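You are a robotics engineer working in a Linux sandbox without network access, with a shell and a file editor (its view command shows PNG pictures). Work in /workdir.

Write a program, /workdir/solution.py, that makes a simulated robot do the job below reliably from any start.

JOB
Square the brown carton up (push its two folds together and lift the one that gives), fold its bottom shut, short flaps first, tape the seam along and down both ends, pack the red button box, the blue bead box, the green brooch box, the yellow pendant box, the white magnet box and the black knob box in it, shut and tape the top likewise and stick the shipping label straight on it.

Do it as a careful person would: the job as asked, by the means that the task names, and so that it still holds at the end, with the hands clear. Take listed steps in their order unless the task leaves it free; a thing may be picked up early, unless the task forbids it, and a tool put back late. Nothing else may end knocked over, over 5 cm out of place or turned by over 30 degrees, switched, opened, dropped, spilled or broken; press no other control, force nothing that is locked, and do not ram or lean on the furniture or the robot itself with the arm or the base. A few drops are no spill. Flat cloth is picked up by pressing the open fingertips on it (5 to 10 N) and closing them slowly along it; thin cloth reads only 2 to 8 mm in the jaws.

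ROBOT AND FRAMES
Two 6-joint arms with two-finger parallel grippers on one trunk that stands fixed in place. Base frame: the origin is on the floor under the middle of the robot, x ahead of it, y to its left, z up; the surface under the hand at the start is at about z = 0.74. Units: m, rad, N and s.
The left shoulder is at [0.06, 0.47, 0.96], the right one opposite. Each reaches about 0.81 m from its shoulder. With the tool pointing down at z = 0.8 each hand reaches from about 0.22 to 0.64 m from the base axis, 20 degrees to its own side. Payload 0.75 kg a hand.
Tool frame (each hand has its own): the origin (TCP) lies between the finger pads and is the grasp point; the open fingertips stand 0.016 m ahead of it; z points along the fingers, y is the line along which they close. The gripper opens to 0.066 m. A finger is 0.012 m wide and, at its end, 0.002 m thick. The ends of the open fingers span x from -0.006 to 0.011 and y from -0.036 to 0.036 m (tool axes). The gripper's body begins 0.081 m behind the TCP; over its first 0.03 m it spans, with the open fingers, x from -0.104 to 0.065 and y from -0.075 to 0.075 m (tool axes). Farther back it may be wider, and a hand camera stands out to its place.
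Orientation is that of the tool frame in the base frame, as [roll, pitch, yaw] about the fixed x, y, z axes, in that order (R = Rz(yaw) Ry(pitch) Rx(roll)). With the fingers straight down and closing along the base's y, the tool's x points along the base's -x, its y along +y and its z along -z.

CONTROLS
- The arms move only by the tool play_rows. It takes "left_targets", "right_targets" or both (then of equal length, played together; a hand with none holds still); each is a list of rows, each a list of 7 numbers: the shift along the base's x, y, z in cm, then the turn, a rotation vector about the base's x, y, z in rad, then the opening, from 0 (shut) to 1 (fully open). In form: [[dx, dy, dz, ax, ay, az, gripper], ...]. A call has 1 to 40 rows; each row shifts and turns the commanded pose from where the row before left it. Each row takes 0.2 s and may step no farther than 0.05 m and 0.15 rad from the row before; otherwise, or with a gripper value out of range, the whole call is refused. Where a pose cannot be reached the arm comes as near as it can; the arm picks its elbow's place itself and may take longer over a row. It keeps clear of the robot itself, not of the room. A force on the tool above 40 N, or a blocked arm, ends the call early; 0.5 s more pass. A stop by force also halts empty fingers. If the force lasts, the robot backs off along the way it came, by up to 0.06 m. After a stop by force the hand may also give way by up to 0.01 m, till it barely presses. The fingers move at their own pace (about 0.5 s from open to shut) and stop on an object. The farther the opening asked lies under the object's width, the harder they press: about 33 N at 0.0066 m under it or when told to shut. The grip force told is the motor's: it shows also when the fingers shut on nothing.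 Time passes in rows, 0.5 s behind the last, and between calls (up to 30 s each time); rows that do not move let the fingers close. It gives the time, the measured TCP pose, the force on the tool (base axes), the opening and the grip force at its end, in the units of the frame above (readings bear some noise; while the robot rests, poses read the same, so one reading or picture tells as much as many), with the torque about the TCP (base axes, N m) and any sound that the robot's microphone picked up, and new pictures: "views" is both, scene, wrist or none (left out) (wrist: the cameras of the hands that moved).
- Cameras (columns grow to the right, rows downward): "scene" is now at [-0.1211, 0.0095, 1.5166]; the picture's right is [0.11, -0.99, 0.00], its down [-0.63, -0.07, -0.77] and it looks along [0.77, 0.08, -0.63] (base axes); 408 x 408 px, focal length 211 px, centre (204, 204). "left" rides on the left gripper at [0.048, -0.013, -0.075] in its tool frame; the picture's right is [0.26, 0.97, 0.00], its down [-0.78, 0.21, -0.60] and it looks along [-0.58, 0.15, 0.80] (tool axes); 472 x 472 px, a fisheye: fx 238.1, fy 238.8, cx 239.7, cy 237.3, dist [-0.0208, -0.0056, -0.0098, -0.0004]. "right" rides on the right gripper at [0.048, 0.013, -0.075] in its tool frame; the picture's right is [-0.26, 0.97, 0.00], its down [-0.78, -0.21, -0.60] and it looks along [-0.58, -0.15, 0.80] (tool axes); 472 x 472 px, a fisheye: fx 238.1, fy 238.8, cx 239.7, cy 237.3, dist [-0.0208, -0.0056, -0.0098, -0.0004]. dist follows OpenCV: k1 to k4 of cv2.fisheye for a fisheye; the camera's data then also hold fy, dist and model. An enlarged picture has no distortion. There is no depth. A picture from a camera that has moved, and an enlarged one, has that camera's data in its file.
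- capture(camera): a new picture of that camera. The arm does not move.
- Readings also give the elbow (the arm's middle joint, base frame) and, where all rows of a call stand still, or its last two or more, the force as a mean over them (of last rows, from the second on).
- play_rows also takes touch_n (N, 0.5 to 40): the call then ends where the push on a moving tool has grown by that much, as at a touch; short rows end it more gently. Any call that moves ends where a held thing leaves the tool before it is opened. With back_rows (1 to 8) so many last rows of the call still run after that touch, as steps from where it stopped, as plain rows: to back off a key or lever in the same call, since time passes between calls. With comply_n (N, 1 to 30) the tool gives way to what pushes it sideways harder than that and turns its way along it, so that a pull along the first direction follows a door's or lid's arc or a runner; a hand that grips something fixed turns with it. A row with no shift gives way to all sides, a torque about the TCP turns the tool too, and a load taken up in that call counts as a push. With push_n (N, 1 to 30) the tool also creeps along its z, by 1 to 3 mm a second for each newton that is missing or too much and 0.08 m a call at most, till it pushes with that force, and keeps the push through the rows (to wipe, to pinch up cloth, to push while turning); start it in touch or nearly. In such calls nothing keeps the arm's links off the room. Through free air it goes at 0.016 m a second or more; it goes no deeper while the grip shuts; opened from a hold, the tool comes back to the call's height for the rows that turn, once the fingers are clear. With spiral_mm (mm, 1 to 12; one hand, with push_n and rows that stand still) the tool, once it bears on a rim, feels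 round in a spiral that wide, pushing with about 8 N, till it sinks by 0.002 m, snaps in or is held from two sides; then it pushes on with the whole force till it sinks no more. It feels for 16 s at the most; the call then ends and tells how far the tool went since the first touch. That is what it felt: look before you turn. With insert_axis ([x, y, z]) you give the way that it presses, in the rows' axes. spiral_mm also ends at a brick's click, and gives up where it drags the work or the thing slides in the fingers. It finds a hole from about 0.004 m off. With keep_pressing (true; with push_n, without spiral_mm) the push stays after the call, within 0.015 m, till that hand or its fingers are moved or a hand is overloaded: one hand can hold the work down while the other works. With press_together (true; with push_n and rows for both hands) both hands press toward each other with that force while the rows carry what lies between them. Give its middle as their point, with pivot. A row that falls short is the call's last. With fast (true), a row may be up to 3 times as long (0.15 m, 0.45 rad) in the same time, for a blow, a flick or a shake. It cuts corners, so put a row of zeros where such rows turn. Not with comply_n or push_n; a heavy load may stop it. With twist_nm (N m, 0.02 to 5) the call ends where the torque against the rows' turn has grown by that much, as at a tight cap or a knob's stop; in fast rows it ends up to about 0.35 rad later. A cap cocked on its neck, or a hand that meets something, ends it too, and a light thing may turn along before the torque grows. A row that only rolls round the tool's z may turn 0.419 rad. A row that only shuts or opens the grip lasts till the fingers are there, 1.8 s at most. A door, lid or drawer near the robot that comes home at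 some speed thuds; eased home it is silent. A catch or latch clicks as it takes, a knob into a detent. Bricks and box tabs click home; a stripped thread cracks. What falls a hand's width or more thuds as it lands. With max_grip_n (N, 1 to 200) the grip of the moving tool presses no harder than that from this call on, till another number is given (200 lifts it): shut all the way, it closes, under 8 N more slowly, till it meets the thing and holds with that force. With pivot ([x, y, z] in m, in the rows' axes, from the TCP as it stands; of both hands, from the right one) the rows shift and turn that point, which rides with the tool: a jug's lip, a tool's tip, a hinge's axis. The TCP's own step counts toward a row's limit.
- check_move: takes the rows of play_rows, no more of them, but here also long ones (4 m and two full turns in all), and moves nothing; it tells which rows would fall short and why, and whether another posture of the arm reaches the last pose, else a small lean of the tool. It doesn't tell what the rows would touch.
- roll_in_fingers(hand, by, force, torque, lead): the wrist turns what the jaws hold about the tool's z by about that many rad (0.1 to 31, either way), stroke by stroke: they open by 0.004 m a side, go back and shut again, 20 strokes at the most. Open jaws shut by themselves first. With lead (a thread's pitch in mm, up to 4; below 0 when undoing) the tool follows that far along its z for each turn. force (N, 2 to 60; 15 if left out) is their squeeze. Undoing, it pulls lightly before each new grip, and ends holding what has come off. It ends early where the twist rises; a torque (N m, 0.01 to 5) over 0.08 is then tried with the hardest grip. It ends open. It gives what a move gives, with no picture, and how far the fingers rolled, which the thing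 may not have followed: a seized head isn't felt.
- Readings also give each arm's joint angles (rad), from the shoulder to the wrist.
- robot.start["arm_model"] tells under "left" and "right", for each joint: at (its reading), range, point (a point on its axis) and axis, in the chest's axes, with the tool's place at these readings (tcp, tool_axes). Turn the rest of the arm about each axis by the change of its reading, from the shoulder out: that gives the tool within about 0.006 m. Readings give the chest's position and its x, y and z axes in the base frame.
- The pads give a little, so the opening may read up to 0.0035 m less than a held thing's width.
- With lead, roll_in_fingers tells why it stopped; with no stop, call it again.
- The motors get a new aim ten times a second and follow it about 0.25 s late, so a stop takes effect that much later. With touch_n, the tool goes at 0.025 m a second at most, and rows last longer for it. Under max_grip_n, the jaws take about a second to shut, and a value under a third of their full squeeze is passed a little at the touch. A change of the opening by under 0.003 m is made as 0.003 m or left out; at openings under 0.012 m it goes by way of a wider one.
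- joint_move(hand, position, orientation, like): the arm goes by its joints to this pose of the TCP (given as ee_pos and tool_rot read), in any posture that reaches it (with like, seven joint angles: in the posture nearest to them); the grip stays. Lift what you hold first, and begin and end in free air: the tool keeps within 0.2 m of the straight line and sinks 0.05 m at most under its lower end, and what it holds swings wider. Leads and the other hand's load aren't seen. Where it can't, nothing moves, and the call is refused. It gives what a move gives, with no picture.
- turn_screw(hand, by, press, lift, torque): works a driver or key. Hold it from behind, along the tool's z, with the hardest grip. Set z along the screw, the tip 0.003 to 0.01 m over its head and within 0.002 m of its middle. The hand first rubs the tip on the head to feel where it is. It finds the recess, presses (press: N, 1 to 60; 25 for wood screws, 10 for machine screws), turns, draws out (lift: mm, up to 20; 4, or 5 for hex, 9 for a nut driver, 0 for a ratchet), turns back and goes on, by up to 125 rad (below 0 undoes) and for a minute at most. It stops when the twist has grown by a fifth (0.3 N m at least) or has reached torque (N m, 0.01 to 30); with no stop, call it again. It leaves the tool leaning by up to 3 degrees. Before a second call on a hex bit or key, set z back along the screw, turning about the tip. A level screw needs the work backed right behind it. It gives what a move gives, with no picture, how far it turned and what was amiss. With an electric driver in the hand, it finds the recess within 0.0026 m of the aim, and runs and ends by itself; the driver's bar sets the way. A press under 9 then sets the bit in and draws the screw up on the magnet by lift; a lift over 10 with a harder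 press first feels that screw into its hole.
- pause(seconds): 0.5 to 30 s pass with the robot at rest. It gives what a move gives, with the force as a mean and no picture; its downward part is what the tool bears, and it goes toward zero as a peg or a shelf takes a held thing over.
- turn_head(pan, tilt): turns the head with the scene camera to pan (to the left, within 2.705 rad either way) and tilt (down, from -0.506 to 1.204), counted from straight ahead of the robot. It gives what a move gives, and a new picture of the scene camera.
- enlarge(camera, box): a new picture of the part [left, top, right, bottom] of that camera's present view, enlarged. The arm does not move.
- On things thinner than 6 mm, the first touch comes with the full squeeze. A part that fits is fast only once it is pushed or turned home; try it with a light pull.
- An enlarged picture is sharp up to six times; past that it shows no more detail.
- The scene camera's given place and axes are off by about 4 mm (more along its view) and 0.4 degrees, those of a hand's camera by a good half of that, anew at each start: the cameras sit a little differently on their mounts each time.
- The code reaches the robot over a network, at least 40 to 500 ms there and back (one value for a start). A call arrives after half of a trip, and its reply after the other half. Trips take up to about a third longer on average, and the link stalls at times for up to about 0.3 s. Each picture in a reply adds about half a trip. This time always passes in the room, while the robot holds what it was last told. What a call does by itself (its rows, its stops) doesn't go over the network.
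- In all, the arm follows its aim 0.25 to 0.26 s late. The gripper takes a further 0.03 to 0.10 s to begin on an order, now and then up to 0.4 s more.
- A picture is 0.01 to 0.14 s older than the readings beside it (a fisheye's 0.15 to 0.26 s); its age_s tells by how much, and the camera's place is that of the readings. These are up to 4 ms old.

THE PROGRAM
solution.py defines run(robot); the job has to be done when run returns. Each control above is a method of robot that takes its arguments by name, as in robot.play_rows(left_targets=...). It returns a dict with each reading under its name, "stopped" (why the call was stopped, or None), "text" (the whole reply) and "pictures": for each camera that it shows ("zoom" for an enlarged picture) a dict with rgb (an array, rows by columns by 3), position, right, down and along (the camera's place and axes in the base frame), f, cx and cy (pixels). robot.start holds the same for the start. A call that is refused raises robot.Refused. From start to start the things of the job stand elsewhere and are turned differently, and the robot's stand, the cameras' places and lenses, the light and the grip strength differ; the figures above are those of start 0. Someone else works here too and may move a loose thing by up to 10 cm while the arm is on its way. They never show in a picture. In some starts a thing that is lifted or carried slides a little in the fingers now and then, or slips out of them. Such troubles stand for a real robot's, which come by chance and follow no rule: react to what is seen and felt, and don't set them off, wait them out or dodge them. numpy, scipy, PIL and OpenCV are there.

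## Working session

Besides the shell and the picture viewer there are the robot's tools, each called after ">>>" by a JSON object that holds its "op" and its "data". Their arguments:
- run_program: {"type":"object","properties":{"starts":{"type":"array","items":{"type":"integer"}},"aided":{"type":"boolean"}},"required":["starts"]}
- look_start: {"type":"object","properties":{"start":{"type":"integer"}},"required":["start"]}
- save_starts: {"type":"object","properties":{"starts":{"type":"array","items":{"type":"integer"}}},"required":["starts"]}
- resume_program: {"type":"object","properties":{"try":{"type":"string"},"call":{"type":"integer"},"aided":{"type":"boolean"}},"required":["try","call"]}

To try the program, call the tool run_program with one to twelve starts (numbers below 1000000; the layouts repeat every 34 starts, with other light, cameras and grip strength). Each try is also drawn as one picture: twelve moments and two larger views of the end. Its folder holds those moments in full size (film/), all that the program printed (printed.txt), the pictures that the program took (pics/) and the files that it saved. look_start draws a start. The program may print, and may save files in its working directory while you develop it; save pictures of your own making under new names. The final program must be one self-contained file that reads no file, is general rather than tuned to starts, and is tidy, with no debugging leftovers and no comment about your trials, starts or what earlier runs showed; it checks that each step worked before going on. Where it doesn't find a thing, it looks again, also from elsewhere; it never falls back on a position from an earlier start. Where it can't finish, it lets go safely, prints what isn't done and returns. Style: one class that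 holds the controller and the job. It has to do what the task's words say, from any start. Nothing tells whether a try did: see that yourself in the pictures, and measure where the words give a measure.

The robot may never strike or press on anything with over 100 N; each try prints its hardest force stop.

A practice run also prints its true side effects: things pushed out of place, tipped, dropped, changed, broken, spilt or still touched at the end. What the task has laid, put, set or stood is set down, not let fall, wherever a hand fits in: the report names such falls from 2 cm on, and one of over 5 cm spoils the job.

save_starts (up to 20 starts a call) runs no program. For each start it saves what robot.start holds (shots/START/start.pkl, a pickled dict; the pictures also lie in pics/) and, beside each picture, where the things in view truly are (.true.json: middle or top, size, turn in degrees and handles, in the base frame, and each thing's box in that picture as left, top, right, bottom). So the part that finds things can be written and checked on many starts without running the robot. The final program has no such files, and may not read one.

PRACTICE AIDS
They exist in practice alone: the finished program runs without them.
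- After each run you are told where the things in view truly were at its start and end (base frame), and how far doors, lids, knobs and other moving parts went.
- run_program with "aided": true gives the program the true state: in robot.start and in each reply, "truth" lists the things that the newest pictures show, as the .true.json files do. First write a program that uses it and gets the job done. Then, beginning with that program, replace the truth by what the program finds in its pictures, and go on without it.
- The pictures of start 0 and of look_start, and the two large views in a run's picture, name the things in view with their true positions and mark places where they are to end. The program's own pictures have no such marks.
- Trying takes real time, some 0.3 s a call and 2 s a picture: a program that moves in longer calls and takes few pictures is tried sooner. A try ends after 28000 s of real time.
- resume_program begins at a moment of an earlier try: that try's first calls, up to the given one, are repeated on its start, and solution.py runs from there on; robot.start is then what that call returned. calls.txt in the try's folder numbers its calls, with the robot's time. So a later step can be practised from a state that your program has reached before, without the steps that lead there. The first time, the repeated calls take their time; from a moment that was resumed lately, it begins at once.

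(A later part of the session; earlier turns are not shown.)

View /workdir/v.png

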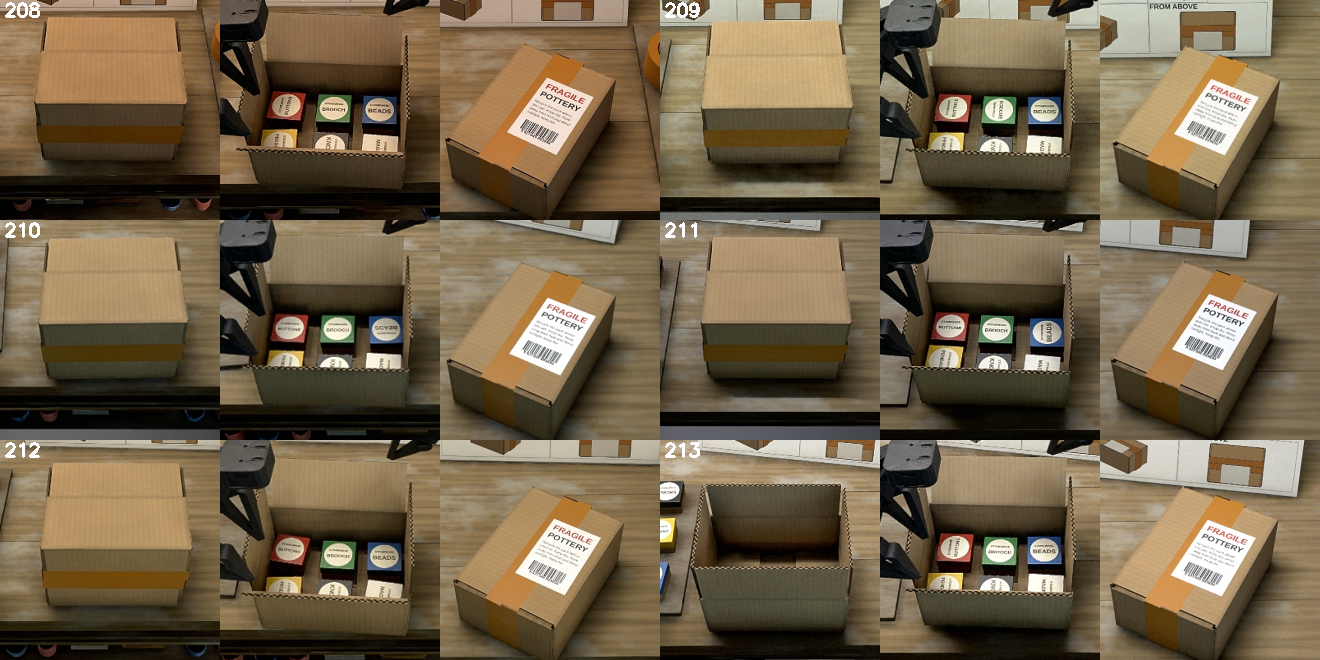

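```bash
cd /workdir; ls pics | head; ls dev/*.png 2>/dev/null | head -20
```

```text
(no output)
```

>>> {"op": "run_program", "data": {"starts": [20,21,22,23,24,25,26,27,28,29,30,31]}}

```text
start 20: the program ran to its end; ended at 309 s after 173 calls; force stops 0; side effects: none; picture: runs/098_start20/film.png
truly, at the start (base frame, m): red button box middle [0.438, 0.283, 0.769], turned -81.0 degrees; brown carton inside top [0.421, -0.019, 0.818], turned -92.0 degrees; blue bead box middle [0.449, 0.189, 0.769], turned -88.0 degrees; green brooch box middle [0.528, 0.292, 0.769], turned -83.0 degrees; yellow pendant box middle [0.538, 0.199, 0.769], turned -81.0 degrees; white magnet box middle [0.617, 0.302, 0.769], turned -88.0 degrees; black knob box middle [0.628, 0.209, 0.769], turned -83.0 degrees; shipping label middle [0.566, -0.523, 0.827], turned -92.0 degrees; brown carton back bottom flap middle [0.372, -0.168, 0.751], turned to 0.0 degrees (shut 90.0, open 0.0); brown carton front bottom flap middle [0.377, -0.018, 0.742], turned to 0.0 degrees (shut 90.0, open 0.0); brown carton left bottom flap middle [0.382, 0.012, 0.748], turned to 0.0 degrees (shut 90.0, open 0.0); brown carton back wall middle [0.459, -0.17, 0.751], turned to 178.0 degrees (shut 90.0, open 0.0); brown carton left wall middle [0.464, 0.009, 0.748], turned to 2.0 degrees (shut 90.0, open 0.0); brown carton back top flap middle [0.545, -0.173, 0.751], turned to 0.0 degrees (shut 90.0, open 0.0); brown carton front top flap middle [0.55, -0.023, 0.742], turned to 0.0 degrees (shut 90.0, open 0.0); brown carton left top flap middle [0.547, 0.007, 0.748], turned to 0.0 degrees (shut 90.0, open 0.0)
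truly, at the end (base frame, m): brown carton middle [0.463, -0.021, 0.742], turned -92.0 degrees; red button box middle [0.438, 0.283, 0.769], turned -81.0 degrees; brown carton inside top [0.421, -0.019, 0.818], turned -92.0 degrees; blue bead box middle [0.449, 0.189, 0.769], turned -88.0 degrees; green brooch box middle [0.528, 0.292, 0.769], turned -83.0 degrees; yellow pendant box middle [0.538, 0.199, 0.769], turned -81.0 degrees; white magnet box middle [0.617, 0.302, 0.769], turned -88.0 degrees; black knob box middle [0.628, 0.209, 0.769], turned -83.0 degrees; shipping label middle [0.566, -0.523, 0.827], turned -92.0 degrees; brown carton right bottom flap middle [0.375, -0.198, 0.744], turned to -0.0 degrees (shut 90.0, open 0.0); brown carton back bottom flap middle [0.372, -0.168, 0.751], turned to 0.0 degrees (shut 90.0, open 0.0); brown carton back wall middle [0.459, -0.17, 0.751], turned to 178.0 degrees (shut 90.0, open 0.0); order board middle [0.533, 0.246, 0.746], turned -84.0 degrees; brown carton back top flap middle [0.545, -0.173, 0.751], turned to 0.0 degrees (shut 90.0, open 0.0); red tape gun middle [0.574, -0.376, 0.781], turned -2.0 degrees; brown carton front bottom flap middle [0.377, -0.018, 0.742], turned to 0.0 degrees (shut 90.0, open 0.0)
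truly, parts that move: brown carton back bottom flap turns from 90 (shut) to 0 (open) degrees: 0 at the start, 0 to 0 on the way, 0 at the end; brown carton front bottom flap turns from 90 (shut) to 0 (open) degrees: 0 at the start, 0 to 0 on the way, 0 at the end; brown carton left bottom flap turns from 90 (shut) to 0 (open) degrees: 0 at the start, 0 to 0 on the way, 0 at the end; brown carton back wall turns from 90 (shut) to 0 (open) degrees: 178 at the start, 178 to 178 on the way, 178 at the end; brown carton left wall turns from 90 (shut) to 0 (open) degrees: 2 at the start, 2 to 2 on the way, 2 at the end; brown carton back top flap turns from 90 (shut) to 0 (open) degrees: 0 at the start, 0 to 0 on the way, 0 at the end; brown carton front top flap turns from 90 (shut) to 0 (open) degrees: 0 at the start, 0 to 0 on the way, 0 at the end; brown carton left top flap turns from 90 (shut) to 0 (open) degrees: 0 at the start, 0 to 0 on the way, 0 at the end
Stopped: the black knob box cannot be found. Not done: find the things; square the carton up; fold the bottom shut; tape the bottom; turn the carton over; pack all the boxes; fold the top shut; tape the top; stick the label on.

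start 21: the program ran to its end; ended at 987 s after 496 calls; force stops 0; side effects: none; picture: runs/098_start21/film.png
truly, at the start (base frame, m): brown carton middle [0.452, 0.046, 0.742], turned -94.0 degrees; red button box middle [0.329, 0.332, 0.769], turned -86.0 degrees; brown carton inside top [0.41, 0.049, 0.818], turned -94.0 degrees; blue bead box middle [0.331, 0.238, 0.769], turned -93.0 degrees; green brooch box middle [0.419, 0.334, 0.769], turned -88.0 degrees; yellow pendant box middle [0.421, 0.24, 0.769], turned -86.0 degrees; white magnet box middle [0.509, 0.336, 0.769], turned -93.0 degrees; black knob box middle [0.511, 0.242, 0.769], turned -88.0 degrees; shipping label middle [0.422, -0.436, 0.827], turned -90.0 degrees; brown carton back bottom flap middle [0.356, -0.098, 0.751], turned to 0.0 degrees (shut 90.0, open 0.0); brown carton front bottom flap middle [0.366, 0.052, 0.742], turned to 0.0 degrees (shut 90.0, open 0.0); brown carton back wall middle [0.442, -0.104, 0.751], turned to 178.0 degrees (shut 90.0, open 0.0); brown carton left bottom flap middle [0.372, 0.081, 0.748], turned to 0.0 degrees (shut 90.0, open 0.0); brown carton left wall middle [0.454, 0.076, 0.748], turned to 2.0 degrees (shut 90.0, open 0.0); brown carton back top flap middle [0.528, -0.11, 0.751], turned to 0.0 degrees (shut 90.0, open 0.0); brown carton front top flap middle [0.538, 0.04, 0.742], turned to 0.0 degrees (shut 90.0, open 0.0)
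truly, at the end (base frame, m): brown carton middle [0.452, 0.06, 0.79], turned -28.0 degrees; black knob box middle [0.399, -0.042, 0.76], turned -119.0 degrees; shipping label middle [0.407, -0.033, 0.84], turned -118.0 degrees; red tape gun middle [0.432, -0.286, 0.781], turned 0.0 degrees; order board middle [0.42, 0.287, 0.746], turned -89.0 degrees; brown carton back top flap middle [0.401, -0.044, 0.838], turned to 90.3 degrees (shut 90.0, open 0.0); brown carton back wall middle [0.383, -0.078, 0.79], turned to 91.7 degrees (shut 90.0, open 0.0); brown carton right top flap middle [0.478, -0.042, 0.834], turned to 89.9 degrees (shut 90.0, open 0.0); tape board middle [0.426, -0.364, 0.746], turned -90.0 degrees; label feeder middle [0.448, -0.436, 0.789], turned -90.0 degrees; brown carton right wall middle [0.512, -0.059, 0.79], turned to 88.3 degrees (shut 90.0, open 0.0); brown carton left top flap middle [0.358, 0.024, 0.834], turned to 89.9 degrees (shut 90.0, open 0.0); brown carton front top flap middle [0.434, 0.026, 0.838], turned to 90.2 degrees (shut 90.0, open 0.0); brown carton left wall middle [0.323, 0.041, 0.79], turned to 88.3 degrees (shut 90.0, open 0.0); orange t-shirt middle [0.659, 0.521, 0.775], its own corners (two of the hem, then the upper outer ends) [[0.579, 0.526, 0.742], [0.656, 0.545, 0.741], [0.676, 0.421, 0.741], [0.599, 0.593, 0.743]], the middle of its top edge [0.752, 0.469, 0.742], 18% lying open
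truly, parts that move: brown carton back bottom flap turns from 90 (shut) to 0 (open) degrees: 0 at the start, -1.7 to 90.3 on the way, 90 at the end; brown carton front bottom flap turns from 90 (shut) to 0 (open) degrees: 0 at the start, -0.4 to 90.3 on the way, 90 at the end; brown carton back wall turns from 90 (shut) to 0 (open) degrees: 178 at the start, 45 to 178 on the way, 91.7 at the end; brown carton left bottom flap turns from 90 (shut) to 0 (open) degrees: 0 at the start, 0 to 106.2 on the way, 89.7 at the end; brown carton left wall turns from 90 (shut) to 0 (open) degrees: 2 at the start, 2 to 135 on the way, 88.3 at the end; brown carton back top flap turns from 90 (shut) to 0 (open) degrees: 0 at the start, -70.8 to 90.3 on the way, 90.3 at the end; brown carton front top flap turns from 90 (shut) to 0 (open) degrees: 0 at the start, -67.6 to 90.3 on the way, 90.2 at the end; brown carton left top flap turns from 90 (shut) to 0 (open) degrees: 0 at the start, 0 to 105.7 on the way, 89.9 at the end

start 22: the program ran to its end; ended at 861 s after 454 calls; force stops 0; side effects: none; picture: runs/098_start22/film.png
truly, at the start (base frame, m): red button box middle [0.429, 0.441, 0.769], turned -83.0 degrees; brown carton inside top [0.437, 0.16, 0.818], turned -94.0 degrees; blue bead box middle [0.435, 0.347, 0.769], turned -90.0 degrees; green brooch box middle [0.519, 0.447, 0.769], turned -85.0 degrees; yellow pendant box middle [0.525, 0.353, 0.769], turned -83.0 degrees; white magnet box middle [0.609, 0.453, 0.769], turned -90.0 degrees; black knob box middle [0.615, 0.36, 0.769], turned -85.0 degrees; shipping label middle [0.547, -0.372, 0.827], turned -90.0 degrees; brown carton back bottom flap middle [0.382, 0.014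, 0.751], turned to 0.0 degrees (shut 90.0, open 0.0); brown carton back wall middle [0.468, 0.008, 0.751], turned to 178.0 degrees (shut 90.0, open 0.0); brown carton front bottom flap middle [0.393, 0.163, 0.742], turned to 0.0 degrees (shut 90.0, open 0.0); brown carton left bottom flap middle [0.399, 0.193, 0.748], turned to 0.0 degrees (shut 90.0, open 0.0); order board middle [0.522, 0.4, 0.746], turned -86.0 degrees; brown carton back top flap middle [0.555, 0.002, 0.751], turned to 0.0 degrees (shut 90.0, open 0.0); brown carton left wall middle [0.481, 0.188, 0.748], turned to 2.0 degrees (shut 90.0, open 0.0); brown carton front top flap middle [0.565, 0.152, 0.742], turned to 0.0 degrees (shut 90.0, open 0.0)
truly, at the end (base frame, m): brown carton middle [0.447, 0.049, 0.79], turned -29.0 degrees; black knob box middle [0.392, -0.053, 0.76], turned -119.0 degrees; shipping label middle [0.398, -0.039, 0.84], turned -118.0 degrees; brown carton back top flap middle [0.394, -0.053, 0.838], turned to 90.3 degrees (shut 90.0, open 0.0); brown carton back wall middle [0.375, -0.087, 0.79], turned to 91.7 degrees (shut 90.0, open 0.0); brown carton right top flap middle [0.471, -0.053, 0.834], turned to 90.0 degrees (shut 90.0, open 0.0); red tape gun middle [0.561, -0.223, 0.781], turned 1.0 degrees; brown carton right wall middle [0.504, -0.071, 0.79], turned to 88.3 degrees (shut 90.0, open 0.0); order board middle [0.522, 0.4, 0.746], turned -86.0 degrees; brown carton left top flap middle [0.352, 0.016, 0.834], turned to 90.0 degrees (shut 90.0, open 0.0); brown carton front top flap middle [0.428, 0.016, 0.838], turned to 90.2 degrees (shut 90.0, open 0.0); label feeder middle [0.573, -0.372, 0.789], turned -90.0 degrees; tape board middle [0.552, -0.3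, 0.746], turned -90.0 degrees; brown carton left wall middle [0.318, 0.034, 0.79], turned to 88.3 degrees (shut 90.0, open 0.0); brown carton front bottom flap middle [0.428, 0.016, 0.742], turned to 90.0 degrees (shut 90.0, open 0.0)
truly, parts that move: brown carton back bottom flap turns from 90 (shut) to 0 (open) degrees: 0 at the start, -1.7 to 90.3 on the way, 90 at the end; brown carton back wall turns from 90 (shut) to 0 (open) degrees: 178 at the start, 45 to 178 on the way, 91.7 at the end; brown carton front bottom flap turns from 90 (shut) to 0 (open) degrees: 0 at the start, -0.9 to 90.3 on the way, 90 at the end; brown carton left bottom flap turns from 90 (shut) to 0 (open) degrees: 0 at the start, 0 to 107.8 on the way, 89.7 at the end; brown carton back top flap turns from 90 (shut) to 0 (open) degrees: 0 at the start, -70.3 to 90.3 on the way, 90.3 at the end; brown carton left wall turns from 90 (shut) to 0 (open) degrees: 2 at the start, 2 to 135 on the way, 88.3 at the end; brown carton front top flap turns from 90 (shut) to 0 (open) degrees: 0 at the start, -71.5 to 90.3 on the way, 90.2 at the end; brown carton left top flap turns from 90 (shut) to 0 (open) degrees: 0 at the start, -0.3 to 108.1 on the way, 90 at the end

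start 23: the program ran to its end; ended at 1033 s after 501 calls; force stops 0; side effects: none; picture: runs/098_start23/film.png
truly, at the start (base frame, m): brown carton middle [0.401, 0.131, 0.742], turned -103.0 degrees; red button box middle [0.363, 0.422, 0.769], turned -84.0 degrees; brown carton inside top [0.36, 0.14, 0.818], turned -103.0 degrees; blue bead box middle [0.368, 0.328, 0.769], turned -91.0 degrees; green brooch box middle [0.453, 0.427, 0.769], turned -86.0 degrees; yellow pendant box middle [0.458, 0.333, 0.769], turned -84.0 degrees; white magnet box middle [0.543, 0.432, 0.769], turned -91.0 degrees; black knob box middle [0.548, 0.338, 0.769], turned -86.0 degrees; shipping label middle [0.469, -0.362, 0.827], turned -90.0 degrees; brown carton back bottom flap middle [0.283, 0.005, 0.751], turned to 0.0 degrees (shut 90.0, open 0.0); brown carton back wall middle [0.367, -0.015, 0.751], turned to 178.0 degrees (shut 90.0, open 0.0); brown carton front bottom flap middle [0.317, 0.151, 0.742], turned to 0.0 degrees (shut 90.0, open 0.0); brown carton left bottom flap middle [0.328, 0.179, 0.748], turned to 0.0 degrees (shut 90.0, open 0.0); brown carton left wall middle [0.408, 0.16, 0.748], turned to 2.0 degrees (shut 90.0, open 0.0); brown carton back top flap middle [0.451, -0.035, 0.751], turned to 0.0 degrees (shut 90.0, open 0.0); brown carton front top flap middle [0.485, 0.111, 0.742], turned to 0.0 degrees (shut 90.0, open 0.0)
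truly, at the end (base frame, m): brown carton middle [0.449, 0.053, 0.79], turned -28.0 degrees; black knob box middle [0.399, -0.05, 0.76], turned -117.0 degrees; shipping label middle [0.4, -0.039, 0.84], turned -118.0 degrees; brown carton back top flap middle [0.399, -0.051, 0.838], turned to 90.3 degrees (shut 90.0, open 0.0); red tape gun middle [0.477, -0.217, 0.781], turned 1.0 degrees; label feeder middle [0.495, -0.362, 0.789], turned -90.0 degrees; brown carton back wall middle [0.382, -0.085, 0.79], turned to 91.7 degrees (shut 90.0, open 0.0); brown carton right top flap middle [0.476, -0.049, 0.834], turned to 90.0 degrees (shut 90.0, open 0.0); tape board middle [0.474, -0.29, 0.746], turned -90.0 degrees; order board middle [0.456, 0.381, 0.746], turned -87.0 degrees; brown carton right wall middle [0.51, -0.066, 0.79], turned to 88.3 degrees (shut 90.0, open 0.0); brown carton left top flap middle [0.355, 0.017, 0.834], turned to 90.0 degrees (shut 90.0, open 0.0); brown carton front top flap middle [0.432, 0.019, 0.838], turned to 90.2 degrees (shut 90.0, open 0.0); brown carton left wall middle [0.321, 0.034, 0.79], turned to 88.3 degrees (shut 90.0, open 0.0); carton leaflet middle [0.74, 0.18, 0.873], turned -97.0 degrees
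truly, parts that move: brown carton back bottom flap turns from 90 (shut) to 0 (open) degrees: 0 at the start, -1.6 to 90.3 on the way, 90 at the end; brown carton back wall turns from 90 (shut) to 0 (open) degrees: 178 at the start, 45 to 178 on the way, 91.7 at the end; brown carton front bottom flap turns from 90 (shut) to 0 (open) degrees: 0 at the start, -0.1 to 90.3 on the way, 90 at the end; brown carton left bottom flap turns from 90 (shut) to 0 (open) degrees: 0 at the start, 0 to 108.7 on the way, 89.7 at the end; brown carton left wall turns from 90 (shut) to 0 (open) degrees: 2 at the start, 2 to 135 on the way, 88.3 at the end; brown carton back top flap turns from 90 (shut) to 0 (open) degrees: 0 at the start, -68.7 to 90.3 on the way, 90.3 at the end; brown carton front top flap turns from 90 (shut) to 0 (open) degrees: 0 at the start, -70.8 to 90.3 on the way, 90.2 at the end; brown carton left top flap turns from 90 (shut) to 0 (open) degrees: 0 at the start, 0 to 108 on the way, 90 at the end

start 24: the program ran to its end; ended at 657 s after 341 calls; force stops 0; side effects: none; picture: runs/098_start24/film.png
truly, at the start (base frame, m): brown carton middle [0.409, -0.007, 0.742], turned -82.0 degrees; red button box middle [0.344, 0.283, 0.769], turned -88.0 degrees; brown carton inside top [0.368, -0.013, 0.818], turned -82.0 degrees; blue bead box middle [0.343, 0.189, 0.769], turned -95.0 degrees; green brooch box middle [0.434, 0.281, 0.769], turned -90.0 degrees; yellow pendant box middle [0.433, 0.187, 0.769], turned -88.0 degrees; white magnet box middle [0.524, 0.279, 0.769], turned -95.0 degrees; black knob box middle [0.523, 0.185, 0.769], turned -90.0 degrees; shipping label middle [0.446, -0.517, 0.827], turned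 -91.0 degrees; order board middle [0.433, 0.234, 0.746], turned -91.0 degrees; brown carton front bottom flap middle [0.324, -0.02, 0.742], turned to 0.0 degrees (shut 90.0, open 0.0); brown carton left bottom flap middle [0.323, 0.011, 0.748], turned to 0.0 degrees (shut 90.0, open 0.0); brown carton back bottom flap middle [0.345, -0.168, 0.751], turned to 0.0 degrees (shut 90.0, open 0.0); brown carton left wall middle [0.405, 0.022, 0.748], turned to 2.0 degrees (shut 90.0, open 0.0); brown carton back wall middle [0.431, -0.156, 0.751], turned to 178.0 degrees (shut 90.0, open 0.0); brown carton left top flap middle [0.486, 0.034, 0.748], turned to 0.0 degrees (shut 90.0, open 0.0)
truly, at the end (base frame, m): brown carton middle [0.444, 0.0, 0.79], turned -93.0 degrees; red button box middle [0.409, 0.069, 0.764], turned -94.0 degrees; brown carton inside top [0.367, 0.005, 0.748], turned -93.0 degrees; blue bead box middle [0.391, -0.073, 0.764], turned -6.0 degrees; green brooch box middle [0.405, -0.001, 0.761], turned -94.0 degrees; yellow pendant box middle [0.433, 0.185, 0.769], turned -88.0 degrees; white magnet box middle [0.524, 0.279, 0.769], turned -95.0 degrees; black knob box middle [0.523, 0.185, 0.769], turned -90.0 degrees; shipping label middle [0.446, -0.517, 0.827], turned -91.0 degrees; brown carton left top flap middle [0.373, 0.11, 0.872], turned to 0.0 degrees (shut 90.0, open 0.0); brown carton left wall middle [0.373, 0.11, 0.79], turned to 88.6 degrees (shut 90.0, open 0.0); order board middle [0.433, 0.234, 0.746], turned -91.0 degrees; brown carton left bottom flap middle [0.372, 0.072, 0.746], turned to 89.9 degrees (shut 90.0, open 0.0); brown carton front top flap middle [0.465, -0.001, 0.87], turned to -34.0 degrees (shut 90.0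, open 0.0); brown carton right top flap middle [0.361, -0.103, 0.872], turned to 0.0 degrees (shut 90.0, open 0.0); brown carton front bottom flap middle [0.406, 0.003, 0.742], turned to 90.2 degrees (shut 90.0, open 0.0)
truly, parts that move: brown carton front bottom flap turns from 90 (shut) to 0 (open) degrees: 0 at the start, -0.1 to 90.3 on the way, 90.2 at the end; brown carton left bottom flap turns from 90 (shut) to 0 (open) degrees: 0 at the start, 0 to 105.2 on the way, 89.9 at the end; brown carton back bottom flap turns from 90 (shut) to 0 (open) degrees: 0 at the start, -1.6 to 90.3 on the way, 90.2 at the end; brown carton left wall turns from 90 (shut) to 0 (open) degrees: 2 at the start, 2 to 135 on the way, 88.6 at the end; brown carton back wall turns from 90 (shut) to 0 (open) degrees: 178 at the start, 45 to 178 on the way, 91.4 at the end; brown carton left top flap turns from 90 (shut) to 0 (open) degrees: 0 at the start, 0 to 0 on the way, 0 at the end; brown carton back top flap turns from 90 (shut) to 0 (open) degrees: 0 at the start, -73.9 to 1.3 on the way, -35.4 at the end; brown carton front top flap turns from 90 (shut) to 0 (open) degrees: 0 at the start, -70.6 to 1.3 on the way, -34 at the end
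Stopped: the left hand cannot reach [0.34 0.05 0.87]. Not done: pack all the boxes; fold the top shut; tape the top; stick the label on.

start 25: the program ran to its end; ended at 926 s after 471 calls; force stops 0; side effects: none; picture: runs/098_start25/film.png
truly, at the start (base frame, m): brown carton middle [0.461, 0.074, 0.742], turned -86.0 degrees; red button box middle [0.339, 0.409, 0.769], turned -100.0 degrees; brown carton inside top [0.419, 0.071, 0.818], turned -86.0 degrees; blue bead box middle [0.319, 0.317, 0.769], turned -107.0 degrees; green brooch box middle [0.427, 0.389, 0.769], turned -102.0 degrees; yellow pendant box middle [0.406, 0.297, 0.769], turned -100.0 degrees; white magnet box middle [0.515, 0.369, 0.769], turned -107.0 degrees; black knob box middle [0.494, 0.277, 0.769], turned -102.0 degrees; shipping label middle [0.443, -0.465, 0.827], turned -88.0 degrees; brown carton back bottom flap middle [0.386, -0.082, 0.751], turned to 0.0 degrees (shut 90.0, open 0.0); brown carton front bottom flap middle [0.375, 0.068, 0.742], turned to 0.0 degrees (shut 90.0, open 0.0); brown carton left bottom flap middle [0.376, 0.098, 0.748], turned to 0.0 degrees (shut 90.0, open 0.0); brown carton back wall middle [0.472, -0.075, 0.751], turned to 178.0 degrees (shut 90.0, open 0.0); order board middle [0.417, 0.343, 0.746], turned -103.0 degrees; brown carton left wall middle [0.459, 0.104, 0.748], turned to 2.0 degrees (shut 90.0, open 0.0); brown carton back top flap middle [0.558, -0.069, 0.751], turned to 0.0 degrees (shut 90.0, open 0.0)
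truly, at the end (base frame, m): brown carton middle [0.458, 0.048, 0.79], turned -27.0 degrees; blue bead box middle [0.507, -0.023, 0.764], turned -115.0 degrees; black knob box middle [0.407, -0.055, 0.76], turned -117.0 degrees; shipping label middle [0.41, -0.04, 0.84], turned -117.0 degrees; red tape gun middle [0.444, -0.317, 0.781], turned 2.0 degrees; brown carton back top flap middle [0.409, -0.057, 0.838], turned to 90.3 degrees (shut 90.0, open 0.0); order board middle [0.417, 0.343, 0.746], turned -103.0 degrees; brown carton back wall middle [0.391, -0.091, 0.79], turned to 91.4 degrees (shut 90.0, open 0.0); brown carton right top flap middle [0.485, -0.053, 0.834], turned to 90.0 degrees (shut 90.0, open 0.0); tape board middle [0.444, -0.393, 0.746], turned -88.0 degrees; brown carton left top flap middle [0.364, 0.01, 0.834], turned to 90.0 degrees (shut 90.0, open 0.0); brown carton right wall middle [0.52, -0.07, 0.79], turned to 88.6 degrees (shut 90.0, open 0.0); brown carton front top flap middle [0.44, 0.014, 0.838], turned to 90.2 degrees (shut 90.0, open 0.0); label feeder middle [0.468, -0.464, 0.789], turned -88.0 degrees; brown carton left wall middle [0.329, 0.027, 0.79], turned to 88.6 degrees (shut 90.0, open 0.0); orange t-shirt middle [0.659, 0.521, 0.775], its own corners (two of the hem, then the upper outer ends) [[0.579, 0.526, 0.742], [0.656, 0.545, 0.741], [0.676, 0.421, 0.741], [0.599, 0.593, 0.743]], the middle of its top edge [0.752, 0.469, 0.742], 18% lying open
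truly, parts that move: brown carton back bottom flap turns from 90 (shut) to 0 (open) degrees: 0 at the start, -1.7 to 90.3 on the way, 90 at the end; brown carton front bottom flap turns from 90 (shut) to 0 (open) degrees: 0 at the start, -0.3 to 90.3 on the way, 90 at the end; brown carton left bottom flap turns from 90 (shut) to 0 (open) degrees: 0 at the start, 0 to 110.5 on the way, 89.7 at the end; brown carton back wall turns from 90 (shut) to 0 (open) degrees: 178 at the start, 45 to 178 on the way, 91.4 at the end; brown carton left wall turns from 90 (shut) to 0 (open) degrees: 2 at the start, 2 to 135 on the way, 88.6 at the end; brown carton back top flap turns from 90 (shut) to 0 (open) degrees: 0 at the start, -57.7 to 90.3 on the way, 90.3 at the end; brown carton left top flap turns from 90 (shut) to 0 (open) degrees: 0 at the start, 0 to 110.5 on the way, 90 at the end; brown carton front top flap turns from 90 (shut) to 0 (open) degrees: 0 at the start, -70.4 to 90.3 on the way, 90.2 at the end

start 26: the program ran to its end; ended at 1056 s after 479 calls; force stops 0; side effects: none; picture: runs/098_start26/film.png
truly, at the start (base frame, m): brown carton middle [0.397, 0.049, 0.742], turned -89.0 degrees; red button box middle [0.417, 0.406, 0.769], turned 178.0 degrees; brown carton inside top [0.355, 0.048, 0.818], turned -89.0 degrees; blue bead box middle [0.324, 0.414, 0.769], turned 171.0 degrees; green brooch box middle [0.41, 0.316, 0.769], turned 176.0 degrees; yellow pendant box middle [0.316, 0.324, 0.769], turned 178.0 degrees; white magnet box middle [0.402, 0.226, 0.769], turned 171.0 degrees; black knob box middle [0.309, 0.234, 0.769], turned 176.0 degrees; shipping label middle [0.438, -0.474, 0.827], turned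 -93.0 degrees; brown carton back bottom flap middle [0.314, -0.103, 0.751], turned to 0.0 degrees (shut 90.0, open 0.0); order board middle [0.363, 0.32, 0.746], turned 175.0 degrees; brown carton front bottom flap middle [0.31, 0.047, 0.742], turned to 0.0 degrees (shut 90.0, open 0.0); brown carton left bottom flap middle [0.314, 0.077, 0.748], turned to 0.0 degrees (shut 90.0, open 0.0); brown carton back wall middle [0.4, -0.101, 0.751], turned to 178.0 degrees (shut 90.0, open 0.0); brown carton left wall middle [0.396, 0.079, 0.748], turned to 2.0 degrees (shut 90.0, open 0.0); brown carton back top flap middle [0.487, -0.099, 0.751], turned to 0.0 degrees (shut 90.0, open 0.0)
truly, at the end (base frame, m): brown carton middle [0.452, 0.058, 0.79], turned -27.0 degrees; black knob box middle [0.403, -0.04, 0.76], turned 154.0 degrees; shipping label middle [0.402, -0.03, 0.84], turned -117.0 degrees; red tape gun middle [0.46, -0.327, 0.781], turned -4.0 degrees; brown carton back top flap middle [0.402, -0.046, 0.838], turned to 90.3 degrees (shut 90.0, open 0.0); order board middle [0.363, 0.32, 0.746], turned 175.0 degrees; brown carton back wall middle [0.384, -0.08, 0.79], turned to 91.6 degrees (shut 90.0, open 0.0); brown carton right top flap middle [0.479, -0.043, 0.834], turned to 90.0 degrees (shut 90.0, open 0.0); tape board middle [0.447, -0.403, 0.746], turned -93.0 degrees; brown carton right wall middle [0.513, -0.06, 0.79], turned to 88.4 degrees (shut 90.0, open 0.0); brown carton left top flap middle [0.358, 0.022, 0.834], turned to 90.0 degrees (shut 90.0, open 0.0); brown carton front top flap middle [0.434, 0.024, 0.838], turned to 90.2 degrees (shut 90.0, open 0.0); label feeder middle [0.464, -0.476, 0.789], turned -93.0 degrees; brown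 carton left wall middle [0.323, 0.038, 0.79], turned to 88.4 degrees (shut 90.0, open 0.0); carton leaflet middle [0.694, 0.11, 0.873], turned -85.0 degrees; orange t-shirt middle [0.659, 0.521, 0.775], its own corners (two of the hem, then the upper outer ends) [[0.579, 0.526, 0.742], [0.656, 0.545, 0.741], [0.676, 0.421, 0.741], [0.599, 0.593, 0.743]], the middle of its top edge [0.752, 0.469, 0.742], 18% lying open
truly, parts that move: brown carton back bottom flap turns from 90 (shut) to 0 (open) degrees: 0 at the start, -1.7 to 90.3 on the way, 90 at the end; brown carton front bottom flap turns from 90 (shut) to 0 (open) degrees: 0 at the start, -0.2 to 90.3 on the way, 90 at the end; brown carton left bottom flap turns from 90 (shut) to 0 (open) degrees: 0 at the start, 0 to 108.4 on the way, 89.7 at the end; brown carton back wall turns from 90 (shut) to 0 (open) degrees: 178 at the start, 45 to 178 on the way, 91.6 at the end; brown carton left wall turns from 90 (shut) to 0 (open) degrees: 2 at the start, 2 to 135 on the way, 88.4 at the end; brown carton back top flap turns from 90 (shut) to 0 (open) degrees: 0 at the start, -69.9 to 90.3 on the way, 90.3 at the end; brown carton left top flap turns from 90 (shut) to 0 (open) degrees: 0 at the start, 0 to 106.9 on the way, 90 at the end; brown carton front top flap turns from 90 (shut) to 0 (open) degrees: 0 at the start, -66.4 to 90.3 on the way, 90.2 at the end

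start 27: the program ran to its end; ended at 1153 s after 512 calls; force stops 0; side effects: none; picture: runs/098_start27/film.png
truly, at the start (base frame, m): brown carton middle [0.419, 0.179, 0.742], turned -82.0 degrees; red button box middle [0.358, 0.467, 0.769], turned -83.0 degrees; brown carton inside top [0.377, 0.174, 0.818], turned -82.0 degrees; blue bead box middle [0.365, 0.373, 0.769], turned -90.0 degrees; green brooch box middle [0.448, 0.473, 0.769], turned -85.0 degrees; yellow pendant box middle [0.455, 0.379, 0.769], turned -83.0 degrees; white magnet box middle [0.538, 0.479, 0.769], turned -90.0 degrees; black knob box middle [0.544, 0.386, 0.769], turned -85.0 degrees; shipping label middle [0.433, -0.317, 0.827], turned -88.0 degrees; brown carton back bottom flap middle [0.353, 0.019, 0.751], turned to 0.0 degrees (shut 90.0, open 0.0); brown carton front bottom flap middle [0.334, 0.168, 0.742], turned to 0.0 degrees (shut 90.0, open 0.0); brown carton left bottom flap middle [0.333, 0.198, 0.748], turned to 0.0 degrees (shut 90.0, open 0.0); brown carton back wall middle [0.439, 0.031, 0.751], turned to 178.0 degrees (shut 90.0, open 0.0); order board middle [0.451, 0.426, 0.746], turned -86.0 degrees; brown carton left wall middle [0.415, 0.209, 0.748], turned to 2.0 degrees (shut 90.0, open 0.0); brown carton back top flap middle [0.524, 0.042, 0.751], turned to 0.0 degrees (shut 90.0, open 0.0)
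truly, at the end (base frame, m): brown carton middle [0.452, 0.09, 0.79], turned -27.0 degrees; black knob box middle [0.398, -0.016, 0.76], turned -118.0 degrees; shipping label middle [0.407, 0.0, 0.84], turned -116.0 degrees; label feeder middle [0.459, -0.316, 0.789], turned -88.0 degrees; red tape gun middle [0.443, -0.166, 0.781], turned 3.0 degrees; tape board middle [0.435, -0.244, 0.746], turned -88.0 degrees; brown carton front top flap middle [0.435, 0.056, 0.838], turned to 90.2 degrees (shut 90.0, open 0.0); brown carton left top flap middle [0.359, 0.053, 0.834], turned to 90.0 degrees (shut 90.0, open 0.0); brown carton back top flap middle [0.404, -0.015, 0.838], turned to 90.3 degrees (shut 90.0, open 0.0); brown carton back wall middle [0.386, -0.049, 0.79], turned to 91.8 degrees (shut 90.0, open 0.0); order board middle [0.451, 0.426, 0.746], turned -86.0 degrees; brown carton left wall middle [0.324, 0.069, 0.79], turned to 88.2 degrees (shut 90.0, open 0.0); brown carton right top flap middle [0.48, -0.012, 0.834], turned to 90.0 degrees (shut 90.0, open 0.0); brown carton right wall middle [0.514, -0.028, 0.79], turned to 88.2 degrees (shut 90.0, open 0.0); carton leaflet middle [0.762, 0.198, 0.873], turned -98.0 degrees
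truly, parts that move: brown carton back bottom flap turns from 90 (shut) to 0 (open) degrees: 0 at the start, -1.7 to 90.3 on the way, 90 at the end; brown carton front bottom flap turns from 90 (shut) to 0 (open) degrees: 0 at the start, 0 to 90.3 on the way, 90 at the end; brown carton left bottom flap turns from 90 (shut) to 0 (open) degrees: 0 at the start, 0 to 110.1 on the way, 89.7 at the end; brown carton back wall turns from 90 (shut) to 0 (open) degrees: 178 at the start, 45 to 178 on the way, 91.8 at the end; brown carton left wall turns from 90 (shut) to 0 (open) degrees: 2 at the start, 2 to 135 on the way, 88.2 at the end; brown carton back top flap turns from 90 (shut) to 0 (open) degrees: 0 at the start, -67 to 90.3 on the way, 90.3 at the end; brown carton left top flap turns from 90 (shut) to 0 (open) degrees: 0 at the start, -0.4 to 113.6 on the way, 90 at the end; brown carton front top flap turns from 90 (shut) to 0 (open) degrees: 0 at the start, -71 to 90.3 on the way, 90.2 at the end

start 28: the program ran to its end; ended at 954 s after 495 calls; force stops 0; side effects: none; picture: runs/098_start28/film.png
truly, at the start (base frame, m): brown carton middle [0.439, 0.154, 0.742], turned -80.0 degrees; red button box middle [0.372, 0.448, 0.769], turned -87.0 degrees; brown carton inside top [0.397, 0.147, 0.818], turned -80.0 degrees; blue bead box middle [0.372, 0.354, 0.769], turned -94.0 degrees; green brooch box middle [0.462, 0.447, 0.769], turned -89.0 degrees; yellow pendant box middle [0.462, 0.353, 0.769], turned -87.0 degrees; white magnet box middle [0.552, 0.447, 0.769], turned -94.0 degrees; black knob box middle [0.552, 0.353, 0.769], turned -89.0 degrees; shipping label middle [0.436, -0.341, 0.827], turned -89.0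 degrees; brown carton back bottom flap middle [0.381, -0.009, 0.751], turned to 0.0 degrees (shut 90.0, open 0.0); brown carton front bottom flap middle [0.354, 0.139, 0.742], turned to 0.0 degrees (shut 90.0, open 0.0); brown carton left bottom flap middle [0.352, 0.169, 0.748], turned to 0.0 degrees (shut 90.0, open 0.0); brown carton back wall middle [0.466, 0.007, 0.751], turned to 178.0 degrees (shut 90.0, open 0.0); brown carton left wall middle [0.434, 0.184, 0.748], turned to 2.0 degrees (shut 90.0, open 0.0); order board middle [0.462, 0.4, 0.746], turned -90.0 degrees; brown carton back top flap middle [0.551, 0.022, 0.751], turned to 0.0 degrees (shut 90.0, open 0.0)
truly, at the end (base frame, m): brown carton middle [0.454, 0.066, 0.79], turned -28.0 degrees; black knob box middle [0.403, -0.039, 0.76], turned -117.0 degrees; shipping label middle [0.408, -0.026, 0.84], turned -117.0 degrees; label feeder middle [0.462, -0.341, 0.789], turned -89.0 degrees; red tape gun middle [0.447, -0.195, 0.781], turned 1.0 degrees; brown carton back top flap middle [0.404, -0.038, 0.838], turned to 90.3 degrees (shut 90.0, open 0.0); tape board middle [0.44, -0.269, 0.746], turned -89.0 degrees; brown carton back wall middle [0.387, -0.072, 0.79], turned to 91.8 degrees (shut 90.0, open 0.0); brown carton right top flap middle [0.481, -0.036, 0.834], turned to 90.0 degrees (shut 90.0, open 0.0); order board middle [0.462, 0.4, 0.746], turned -90.0 degrees; brown carton left top flap middle [0.36, 0.03, 0.834], turned to 90.0 degrees (shut 90.0, open 0.0); brown carton front top flap middle [0.436, 0.032, 0.838], turned to 90.2 degrees (shut 90.0, open 0.0); brown carton right wall middle [0.515, -0.053, 0.79], turned to 88.2 degrees (shut 90.0, open 0.0); brown carton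 left wall middle [0.325, 0.046, 0.79], turned to 88.2 degrees (shut 90.0, open 0.0)
truly, parts that move: brown carton back bottom flap turns from 90 (shut) to 0 (open) degrees: 0 at the start, -1.7 to 90.3 on the way, 90 at the end; brown carton front bottom flap turns from 90 (shut) to 0 (open) degrees: 0 at the start, -0.3 to 90.3 on the way, 90 at the end; brown carton left bottom flap turns from 90 (shut) to 0 (open) degrees: 0 at the start, 0 to 107.2 on the way, 89.7 at the end; brown carton back wall turns from 90 (shut) to 0 (open) degrees: 178 at the start, 45 to 178 on the way, 91.8 at the end; brown carton left wall turns from 90 (shut) to 0 (open) degrees: 2 at the start, 2 to 135 on the way, 88.2 at the end; brown carton back top flap turns from 90 (shut) to 0 (open) degrees: 0 at the start, -65.7 to 90.3 on the way, 90.3 at the end; brown carton left top flap turns from 90 (shut) to 0 (open) degrees: 0 at the start, 0 to 107.1 on the way, 90 at the end; brown carton front top flap turns from 90 (shut) to 0 (open) degrees: 0 at the start, -66.6 to 90.3 on the way, 90.2 at the end

start 29: the program ran to its end; ended at 908 s after 462 calls; force stops 0; side effects: none; picture: runs/098_start29/film.png
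truly, at the start (base frame, m): brown carton middle [0.425, 0.08, 0.742], turned -88.0 degrees; red button box middle [0.414, 0.387, 0.769], turned -92.0 degrees; brown carton inside top [0.383, 0.078, 0.818], turned -88.0 degrees; blue bead box middle [0.406, 0.293, 0.769], turned -99.0 degrees; green brooch box middle [0.504, 0.379, 0.769], turned -94.0 degrees; yellow pendant box middle [0.495, 0.286, 0.769], turned -92.0 degrees; white magnet box middle [0.593, 0.372, 0.769], turned -99.0 degrees; black knob box middle [0.585, 0.278, 0.769], turned -94.0 degrees; shipping label middle [0.511, -0.425, 0.827], turned -95.0 degrees; brown carton back bottom flap middle [0.344, -0.073, 0.751], turned to 0.0 degrees (shut 90.0, open 0.0); brown carton back wall middle [0.43, -0.07, 0.751], turned to 178.0 degrees (shut 90.0, open 0.0); brown carton front bottom flap middle [0.338, 0.077, 0.742], turned to 0.0 degrees (shut 90.0, open 0.0); brown carton left bottom flap middle [0.341, 0.107, 0.748], turned to 0.0 degrees (shut 90.0, open 0.0); brown carton left wall middle [0.424, 0.11, 0.748], turned to 2.0 degrees (shut 90.0, open 0.0); brown carton back top flap middle [0.516, -0.067, 0.751], turned to 0.0 degrees (shut 90.0, open 0.0); brown carton front top flap middle [0.511, 0.083, 0.742], turned to 0.0 degrees (shut 90.0, open 0.0)
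truly, at the end (base frame, m): brown carton middle [0.446, 0.052, 0.79], turned -29.0 degrees; black knob box middle [0.395, -0.048, 0.76], turned -120.0 degrees; shipping label middle [0.397, -0.035, 0.84], turned -119.0 degrees; brown carton back top flap middle [0.393, -0.05, 0.838], turned to 90.3 degrees (shut 90.0, open 0.0); brown carton back wall middle [0.375, -0.084, 0.79], turned to 91.7 degrees (shut 90.0, open 0.0); brown carton right top flap middle [0.47, -0.05, 0.834], turned to 90.0 degrees (shut 90.0, open 0.0); red tape gun middle [0.531, -0.281, 0.781], turned -7.0 degrees; order board middle [0.499, 0.332, 0.746], turned -95.0 degrees; brown carton right wall middle [0.504, -0.068, 0.79], turned to 88.3 degrees (shut 90.0, open 0.0); tape board middle [0.522, -0.354, 0.746], turned -95.0 degrees; brown carton left top flap middle [0.351, 0.019, 0.834], turned to 90.0 degrees (shut 90.0, open 0.0); brown carton front top flap middle [0.428, 0.019, 0.838], turned to 90.3 degrees (shut 90.0, open 0.0); label feeder middle [0.536, -0.428, 0.789], turned -95.0 degrees; brown carton left wall middle [0.317, 0.037, 0.79], turned to 88.3 degrees (shut 90.0, open 0.0)
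truly, parts that move: brown carton back bottom flap turns from 90 (shut) to 0 (open) degrees: 0 at the start, -1.6 to 90.3 on the way, 90 at the end; brown carton back wall turns from 90 (shut) to 0 (open) degrees: 178 at the start, 45 to 178 on the way, 91.7 at the end; brown carton front bottom flap turns from 90 (shut) to 0 (open) degrees: 0 at the start, -0.1 to 90.3 on the way, 90 at the end; brown carton left bottom flap turns from 90 (shut) to 0 (open) degrees: 0 at the start, 0 to 108.6 on the way, 89.7 at the end; brown carton left wall turns from 90 (shut) to 0 (open) degrees: 2 at the start, 2 to 135 on the way, 88.3 at the end; brown carton back top flap turns from 90 (shut) to 0 (open) degrees: 0 at the start, -70.8 to 90.3 on the way, 90.3 at the end; brown carton front top flap turns from 90 (shut) to 0 (open) degrees: 0 at the start, -67.3 to 90.3 on the way, 90.3 at the end; brown carton left top flap turns from 90 (shut) to 0 (open) degrees: 0 at the start, 0 to 104.8 on the way, 90 at the end

start 30: the program ran to its end; ended at 962 s after 491 calls; force stops 0; side effects: none; picture: runs/098_start30/film.png
truly, at the start (base frame, m): brown carton middle [0.476, 0.125, 0.742], turned -106.0 degrees; red button box middle [0.409, 0.428, 0.769], turned -89.0 degrees; brown carton inside top [0.435, 0.136, 0.818], turned -106.0 degrees; blue bead box middle [0.406, 0.334, 0.769], turned -96.0 degrees; green brooch box middle [0.499, 0.425, 0.769], turned -91.0 degrees; yellow pendant box middle [0.496, 0.331, 0.769], turned -89.0 degrees; white magnet box middle [0.589, 0.422, 0.769], turned -96.0 degrees; black knob box middle [0.586, 0.328, 0.769], turned -91.0 degrees; shipping label middle [0.507, -0.376, 0.827], turned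 -93.0 degrees; brown carton back bottom flap middle [0.351, 0.005, 0.751], turned to 0.0 degrees (shut 90.0, open 0.0); brown carton back wall middle [0.434, -0.019, 0.751], turned to 178.0 degrees (shut 90.0, open 0.0); brown carton back top flap middle [0.517, -0.043, 0.751], turned to 0.0 degrees (shut 90.0, open 0.0); brown carton front bottom flap middle [0.393, 0.149, 0.742], turned to 0.0 degrees (shut 90.0, open 0.0); brown carton left bottom flap middle [0.405, 0.177, 0.748], turned to 0.0 degrees (shut 90.0, open 0.0); brown carton left wall middle [0.484, 0.154, 0.748], turned to 2.0 degrees (shut 90.0, open 0.0); brown carton front top flap middle [0.559, 0.101, 0.742], turned to 0.0 degrees (shut 90.0, open 0.0)
truly, at the end (base frame, m): brown carton middle [0.448, 0.056, 0.79], turned -30.0 degrees; black knob box middle [0.394, -0.041, 0.76], turned -119.0 degrees; shipping label middle [0.399, -0.036, 0.84], turned -120.0 degrees; brown carton back top flap middle [0.394, -0.046, 0.838], turned to 90.3 degrees (shut 90.0, open 0.0); brown carton back wall middle [0.375, -0.079, 0.79], turned to 91.9 degrees (shut 90.0, open 0.0); brown carton right top flap middle [0.47, -0.047, 0.834], turned to 90.0 degrees (shut 90.0, open 0.0); red tape gun middle [0.52, -0.228, 0.781], turned -2.0 degrees; label feeder middle [0.533, -0.377, 0.789], turned -93.0 degrees; order board middle [0.497, 0.378, 0.746], turned -92.0 degrees; tape board middle [0.515, -0.304, 0.746], turned -93.0 degrees; brown carton right wall middle [0.504, -0.065, 0.79], turned to 88.1 degrees (shut 90.0, open 0.0); brown carton left top flap middle [0.352, 0.024, 0.834], turned to 90.0 degrees (shut 90.0, open 0.0); brown carton front top flap middle [0.428, 0.023, 0.838], turned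 to 90.3 degrees (shut 90.0, open 0.0); brown carton left wall middle [0.319, 0.042, 0.79], turned to 88.1 degrees (shut 90.0, open 0.0)
truly, parts that move: brown carton back bottom flap turns from 90 (shut) to 0 (open) degrees: 0 at the start, -1.7 to 90.3 on the way, 90 at the end; brown carton back wall turns from 90 (shut) to 0 (open) degrees: 178 at the start, 45 to 178 on the way, 91.9 at the end; brown carton back top flap turns from 90 (shut) to 0 (open) degrees: 0 at the start, -72.7 to 90.3 on the way, 90.3 at the end; brown carton front bottom flap turns from 90 (shut) to 0 (open) degrees: 0 at the start, -0.5 to 90.3 on the way, 90 at the end; brown carton left bottom flap turns from 90 (shut) to 0 (open) degrees: 0 at the start, 0 to 104.7 on the way, 89.7 at the end; brown carton left wall turns from 90 (shut) to 0 (open) degrees: 2 at the start, 2 to 135 on the way, 88.1 at the end; brown carton front top flap turns from 90 (shut) to 0 (open) degrees: 0 at the start, -72.8 to 90.3 on the way, 90.3 at the end; brown carton left top flap turns from 90 (shut) to 0 (open) degrees: 0 at the start, 0 to 104.3 on the way, 90 at the end

start 31: the program ran to its end; ended at 954 s after 486 calls; force stops 0; side effects: none; picture: runs/098_start31/film.png
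truly, at the start (base frame, m): brown carton middle [0.377, 0.101, 0.742], turned -77.0 degrees; red button box middle [0.326, 0.381, 0.769], turned -83.0 degrees; brown carton inside top [0.336, 0.091, 0.818], turned -77.0 degrees; blue bead box middle [0.334, 0.288, 0.769], turned -90.0 degrees; green brooch box middle [0.416, 0.388, 0.769], turned -85.0 degrees; yellow pendant box middle [0.423, 0.295, 0.769], turned -83.0 degrees; white magnet box middle [0.506, 0.395, 0.769], turned -90.0 degrees; black knob box middle [0.513, 0.302, 0.769], turned -85.0 degrees; shipping label middle [0.433, -0.398, 0.827], turned -90.0 degrees; brown carton front bottom flap middle [0.293, 0.081, 0.742], turned to 0.0 degrees (shut 90.0, open 0.0); brown carton left bottom flap middle [0.29, 0.112, 0.748], turned to 0.0 degrees (shut 90.0, open 0.0); brown carton back bottom flap middle [0.327, -0.065, 0.751], turned to 0.0 degrees (shut 90.0, open 0.0); brown carton left wall middle [0.371, 0.13, 0.748], turned to 2.0 degrees (shut 90.0, open 0.0); brown carton back wall middle [0.411, -0.045, 0.751], turned to 178.0 degrees (shut 90.0, open 0.0); brown carton left top flap middle [0.451, 0.149, 0.748], turned to 0.0 degrees (shut 90.0, open 0.0); brown carton front top flap middle [0.461, 0.12, 0.742], turned to 0.0 degrees (shut 90.0, open 0.0)
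truly, at the end (base frame, m): brown carton middle [0.45, 0.063, 0.79], turned -27.0 degrees; black knob box middle [0.399, -0.038, 0.76], turned -117.0 degrees; shipping label middle [0.403, -0.032, 0.84], turned -119.0 degrees; red tape gun middle [0.444, -0.25, 0.781], turned 1.0 degrees; brown carton back top flap middle [0.399, -0.041, 0.838], turned to 90.3 degrees (shut 90.0, open 0.0); order board middle [0.42, 0.341, 0.746], turned -86.0 degrees; brown carton back wall middle [0.381, -0.075, 0.79], turned to 90.5 degrees (shut 90.0, open 0.0); label feeder middle [0.459, -0.397, 0.789], turned -90.0 degrees; tape board middle [0.438, -0.326, 0.746], turned -90.0 degrees; brown carton right top flap middle [0.477, -0.037, 0.834], turned to 90.0 degrees (shut 90.0, open 0.0); brown carton front top flap middle [0.433, 0.029, 0.838], turned to 90.2 degrees (shut 90.0, open 0.0); brown carton right wall middle [0.511, -0.055, 0.79], turned to 89.5 degrees (shut 90.0, open 0.0); brown carton left top flap middle [0.355, 0.026, 0.834], turned to 90.0 degrees (shut 90.0, open 0.0); brown carton left wall middle [0.321, 0.043, 0.79], turned to 89.5 degrees (shut 90.0, open 0.0)
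truly, parts that move: brown carton front bottom flap turns from 90 (shut) to 0 (open) degrees: 0 at the start, -0.1 to 90.3 on the way, 90 at the end; brown carton left bottom flap turns from 90 (shut) to 0 (open) degrees: 0 at the start, 0 to 107.6 on the way, 89.7 at the end; brown carton back bottom flap turns from 90 (shut) to 0 (open) degrees: 0 at the start, -1.7 to 90.3 on the way, 90 at the end; brown carton left wall turns from 90 (shut) to 0 (open) degrees: 2 at the start, 2 to 135 on the way, 89.5 at the end; brown carton back wall turns from 90 (shut) to 0 (open) degrees: 178 at the start, 45 to 178 on the way, 90.5 at the end; brown carton left top flap turns from 90 (shut) to 0 (open) degrees: 0 at the start, 0 to 107.9 on the way, 90 at the end; brown carton front top flap turns from 90 (shut) to 0 (open) degrees: 0 at the start, -70.7 to 90.3 on the way, 90.2 at the end; brown carton back top flap turns from 90 (shut) to 0 (open) degrees: 0 at the start, -71.5 to 90.3 on the way, 90.3 at the end
```

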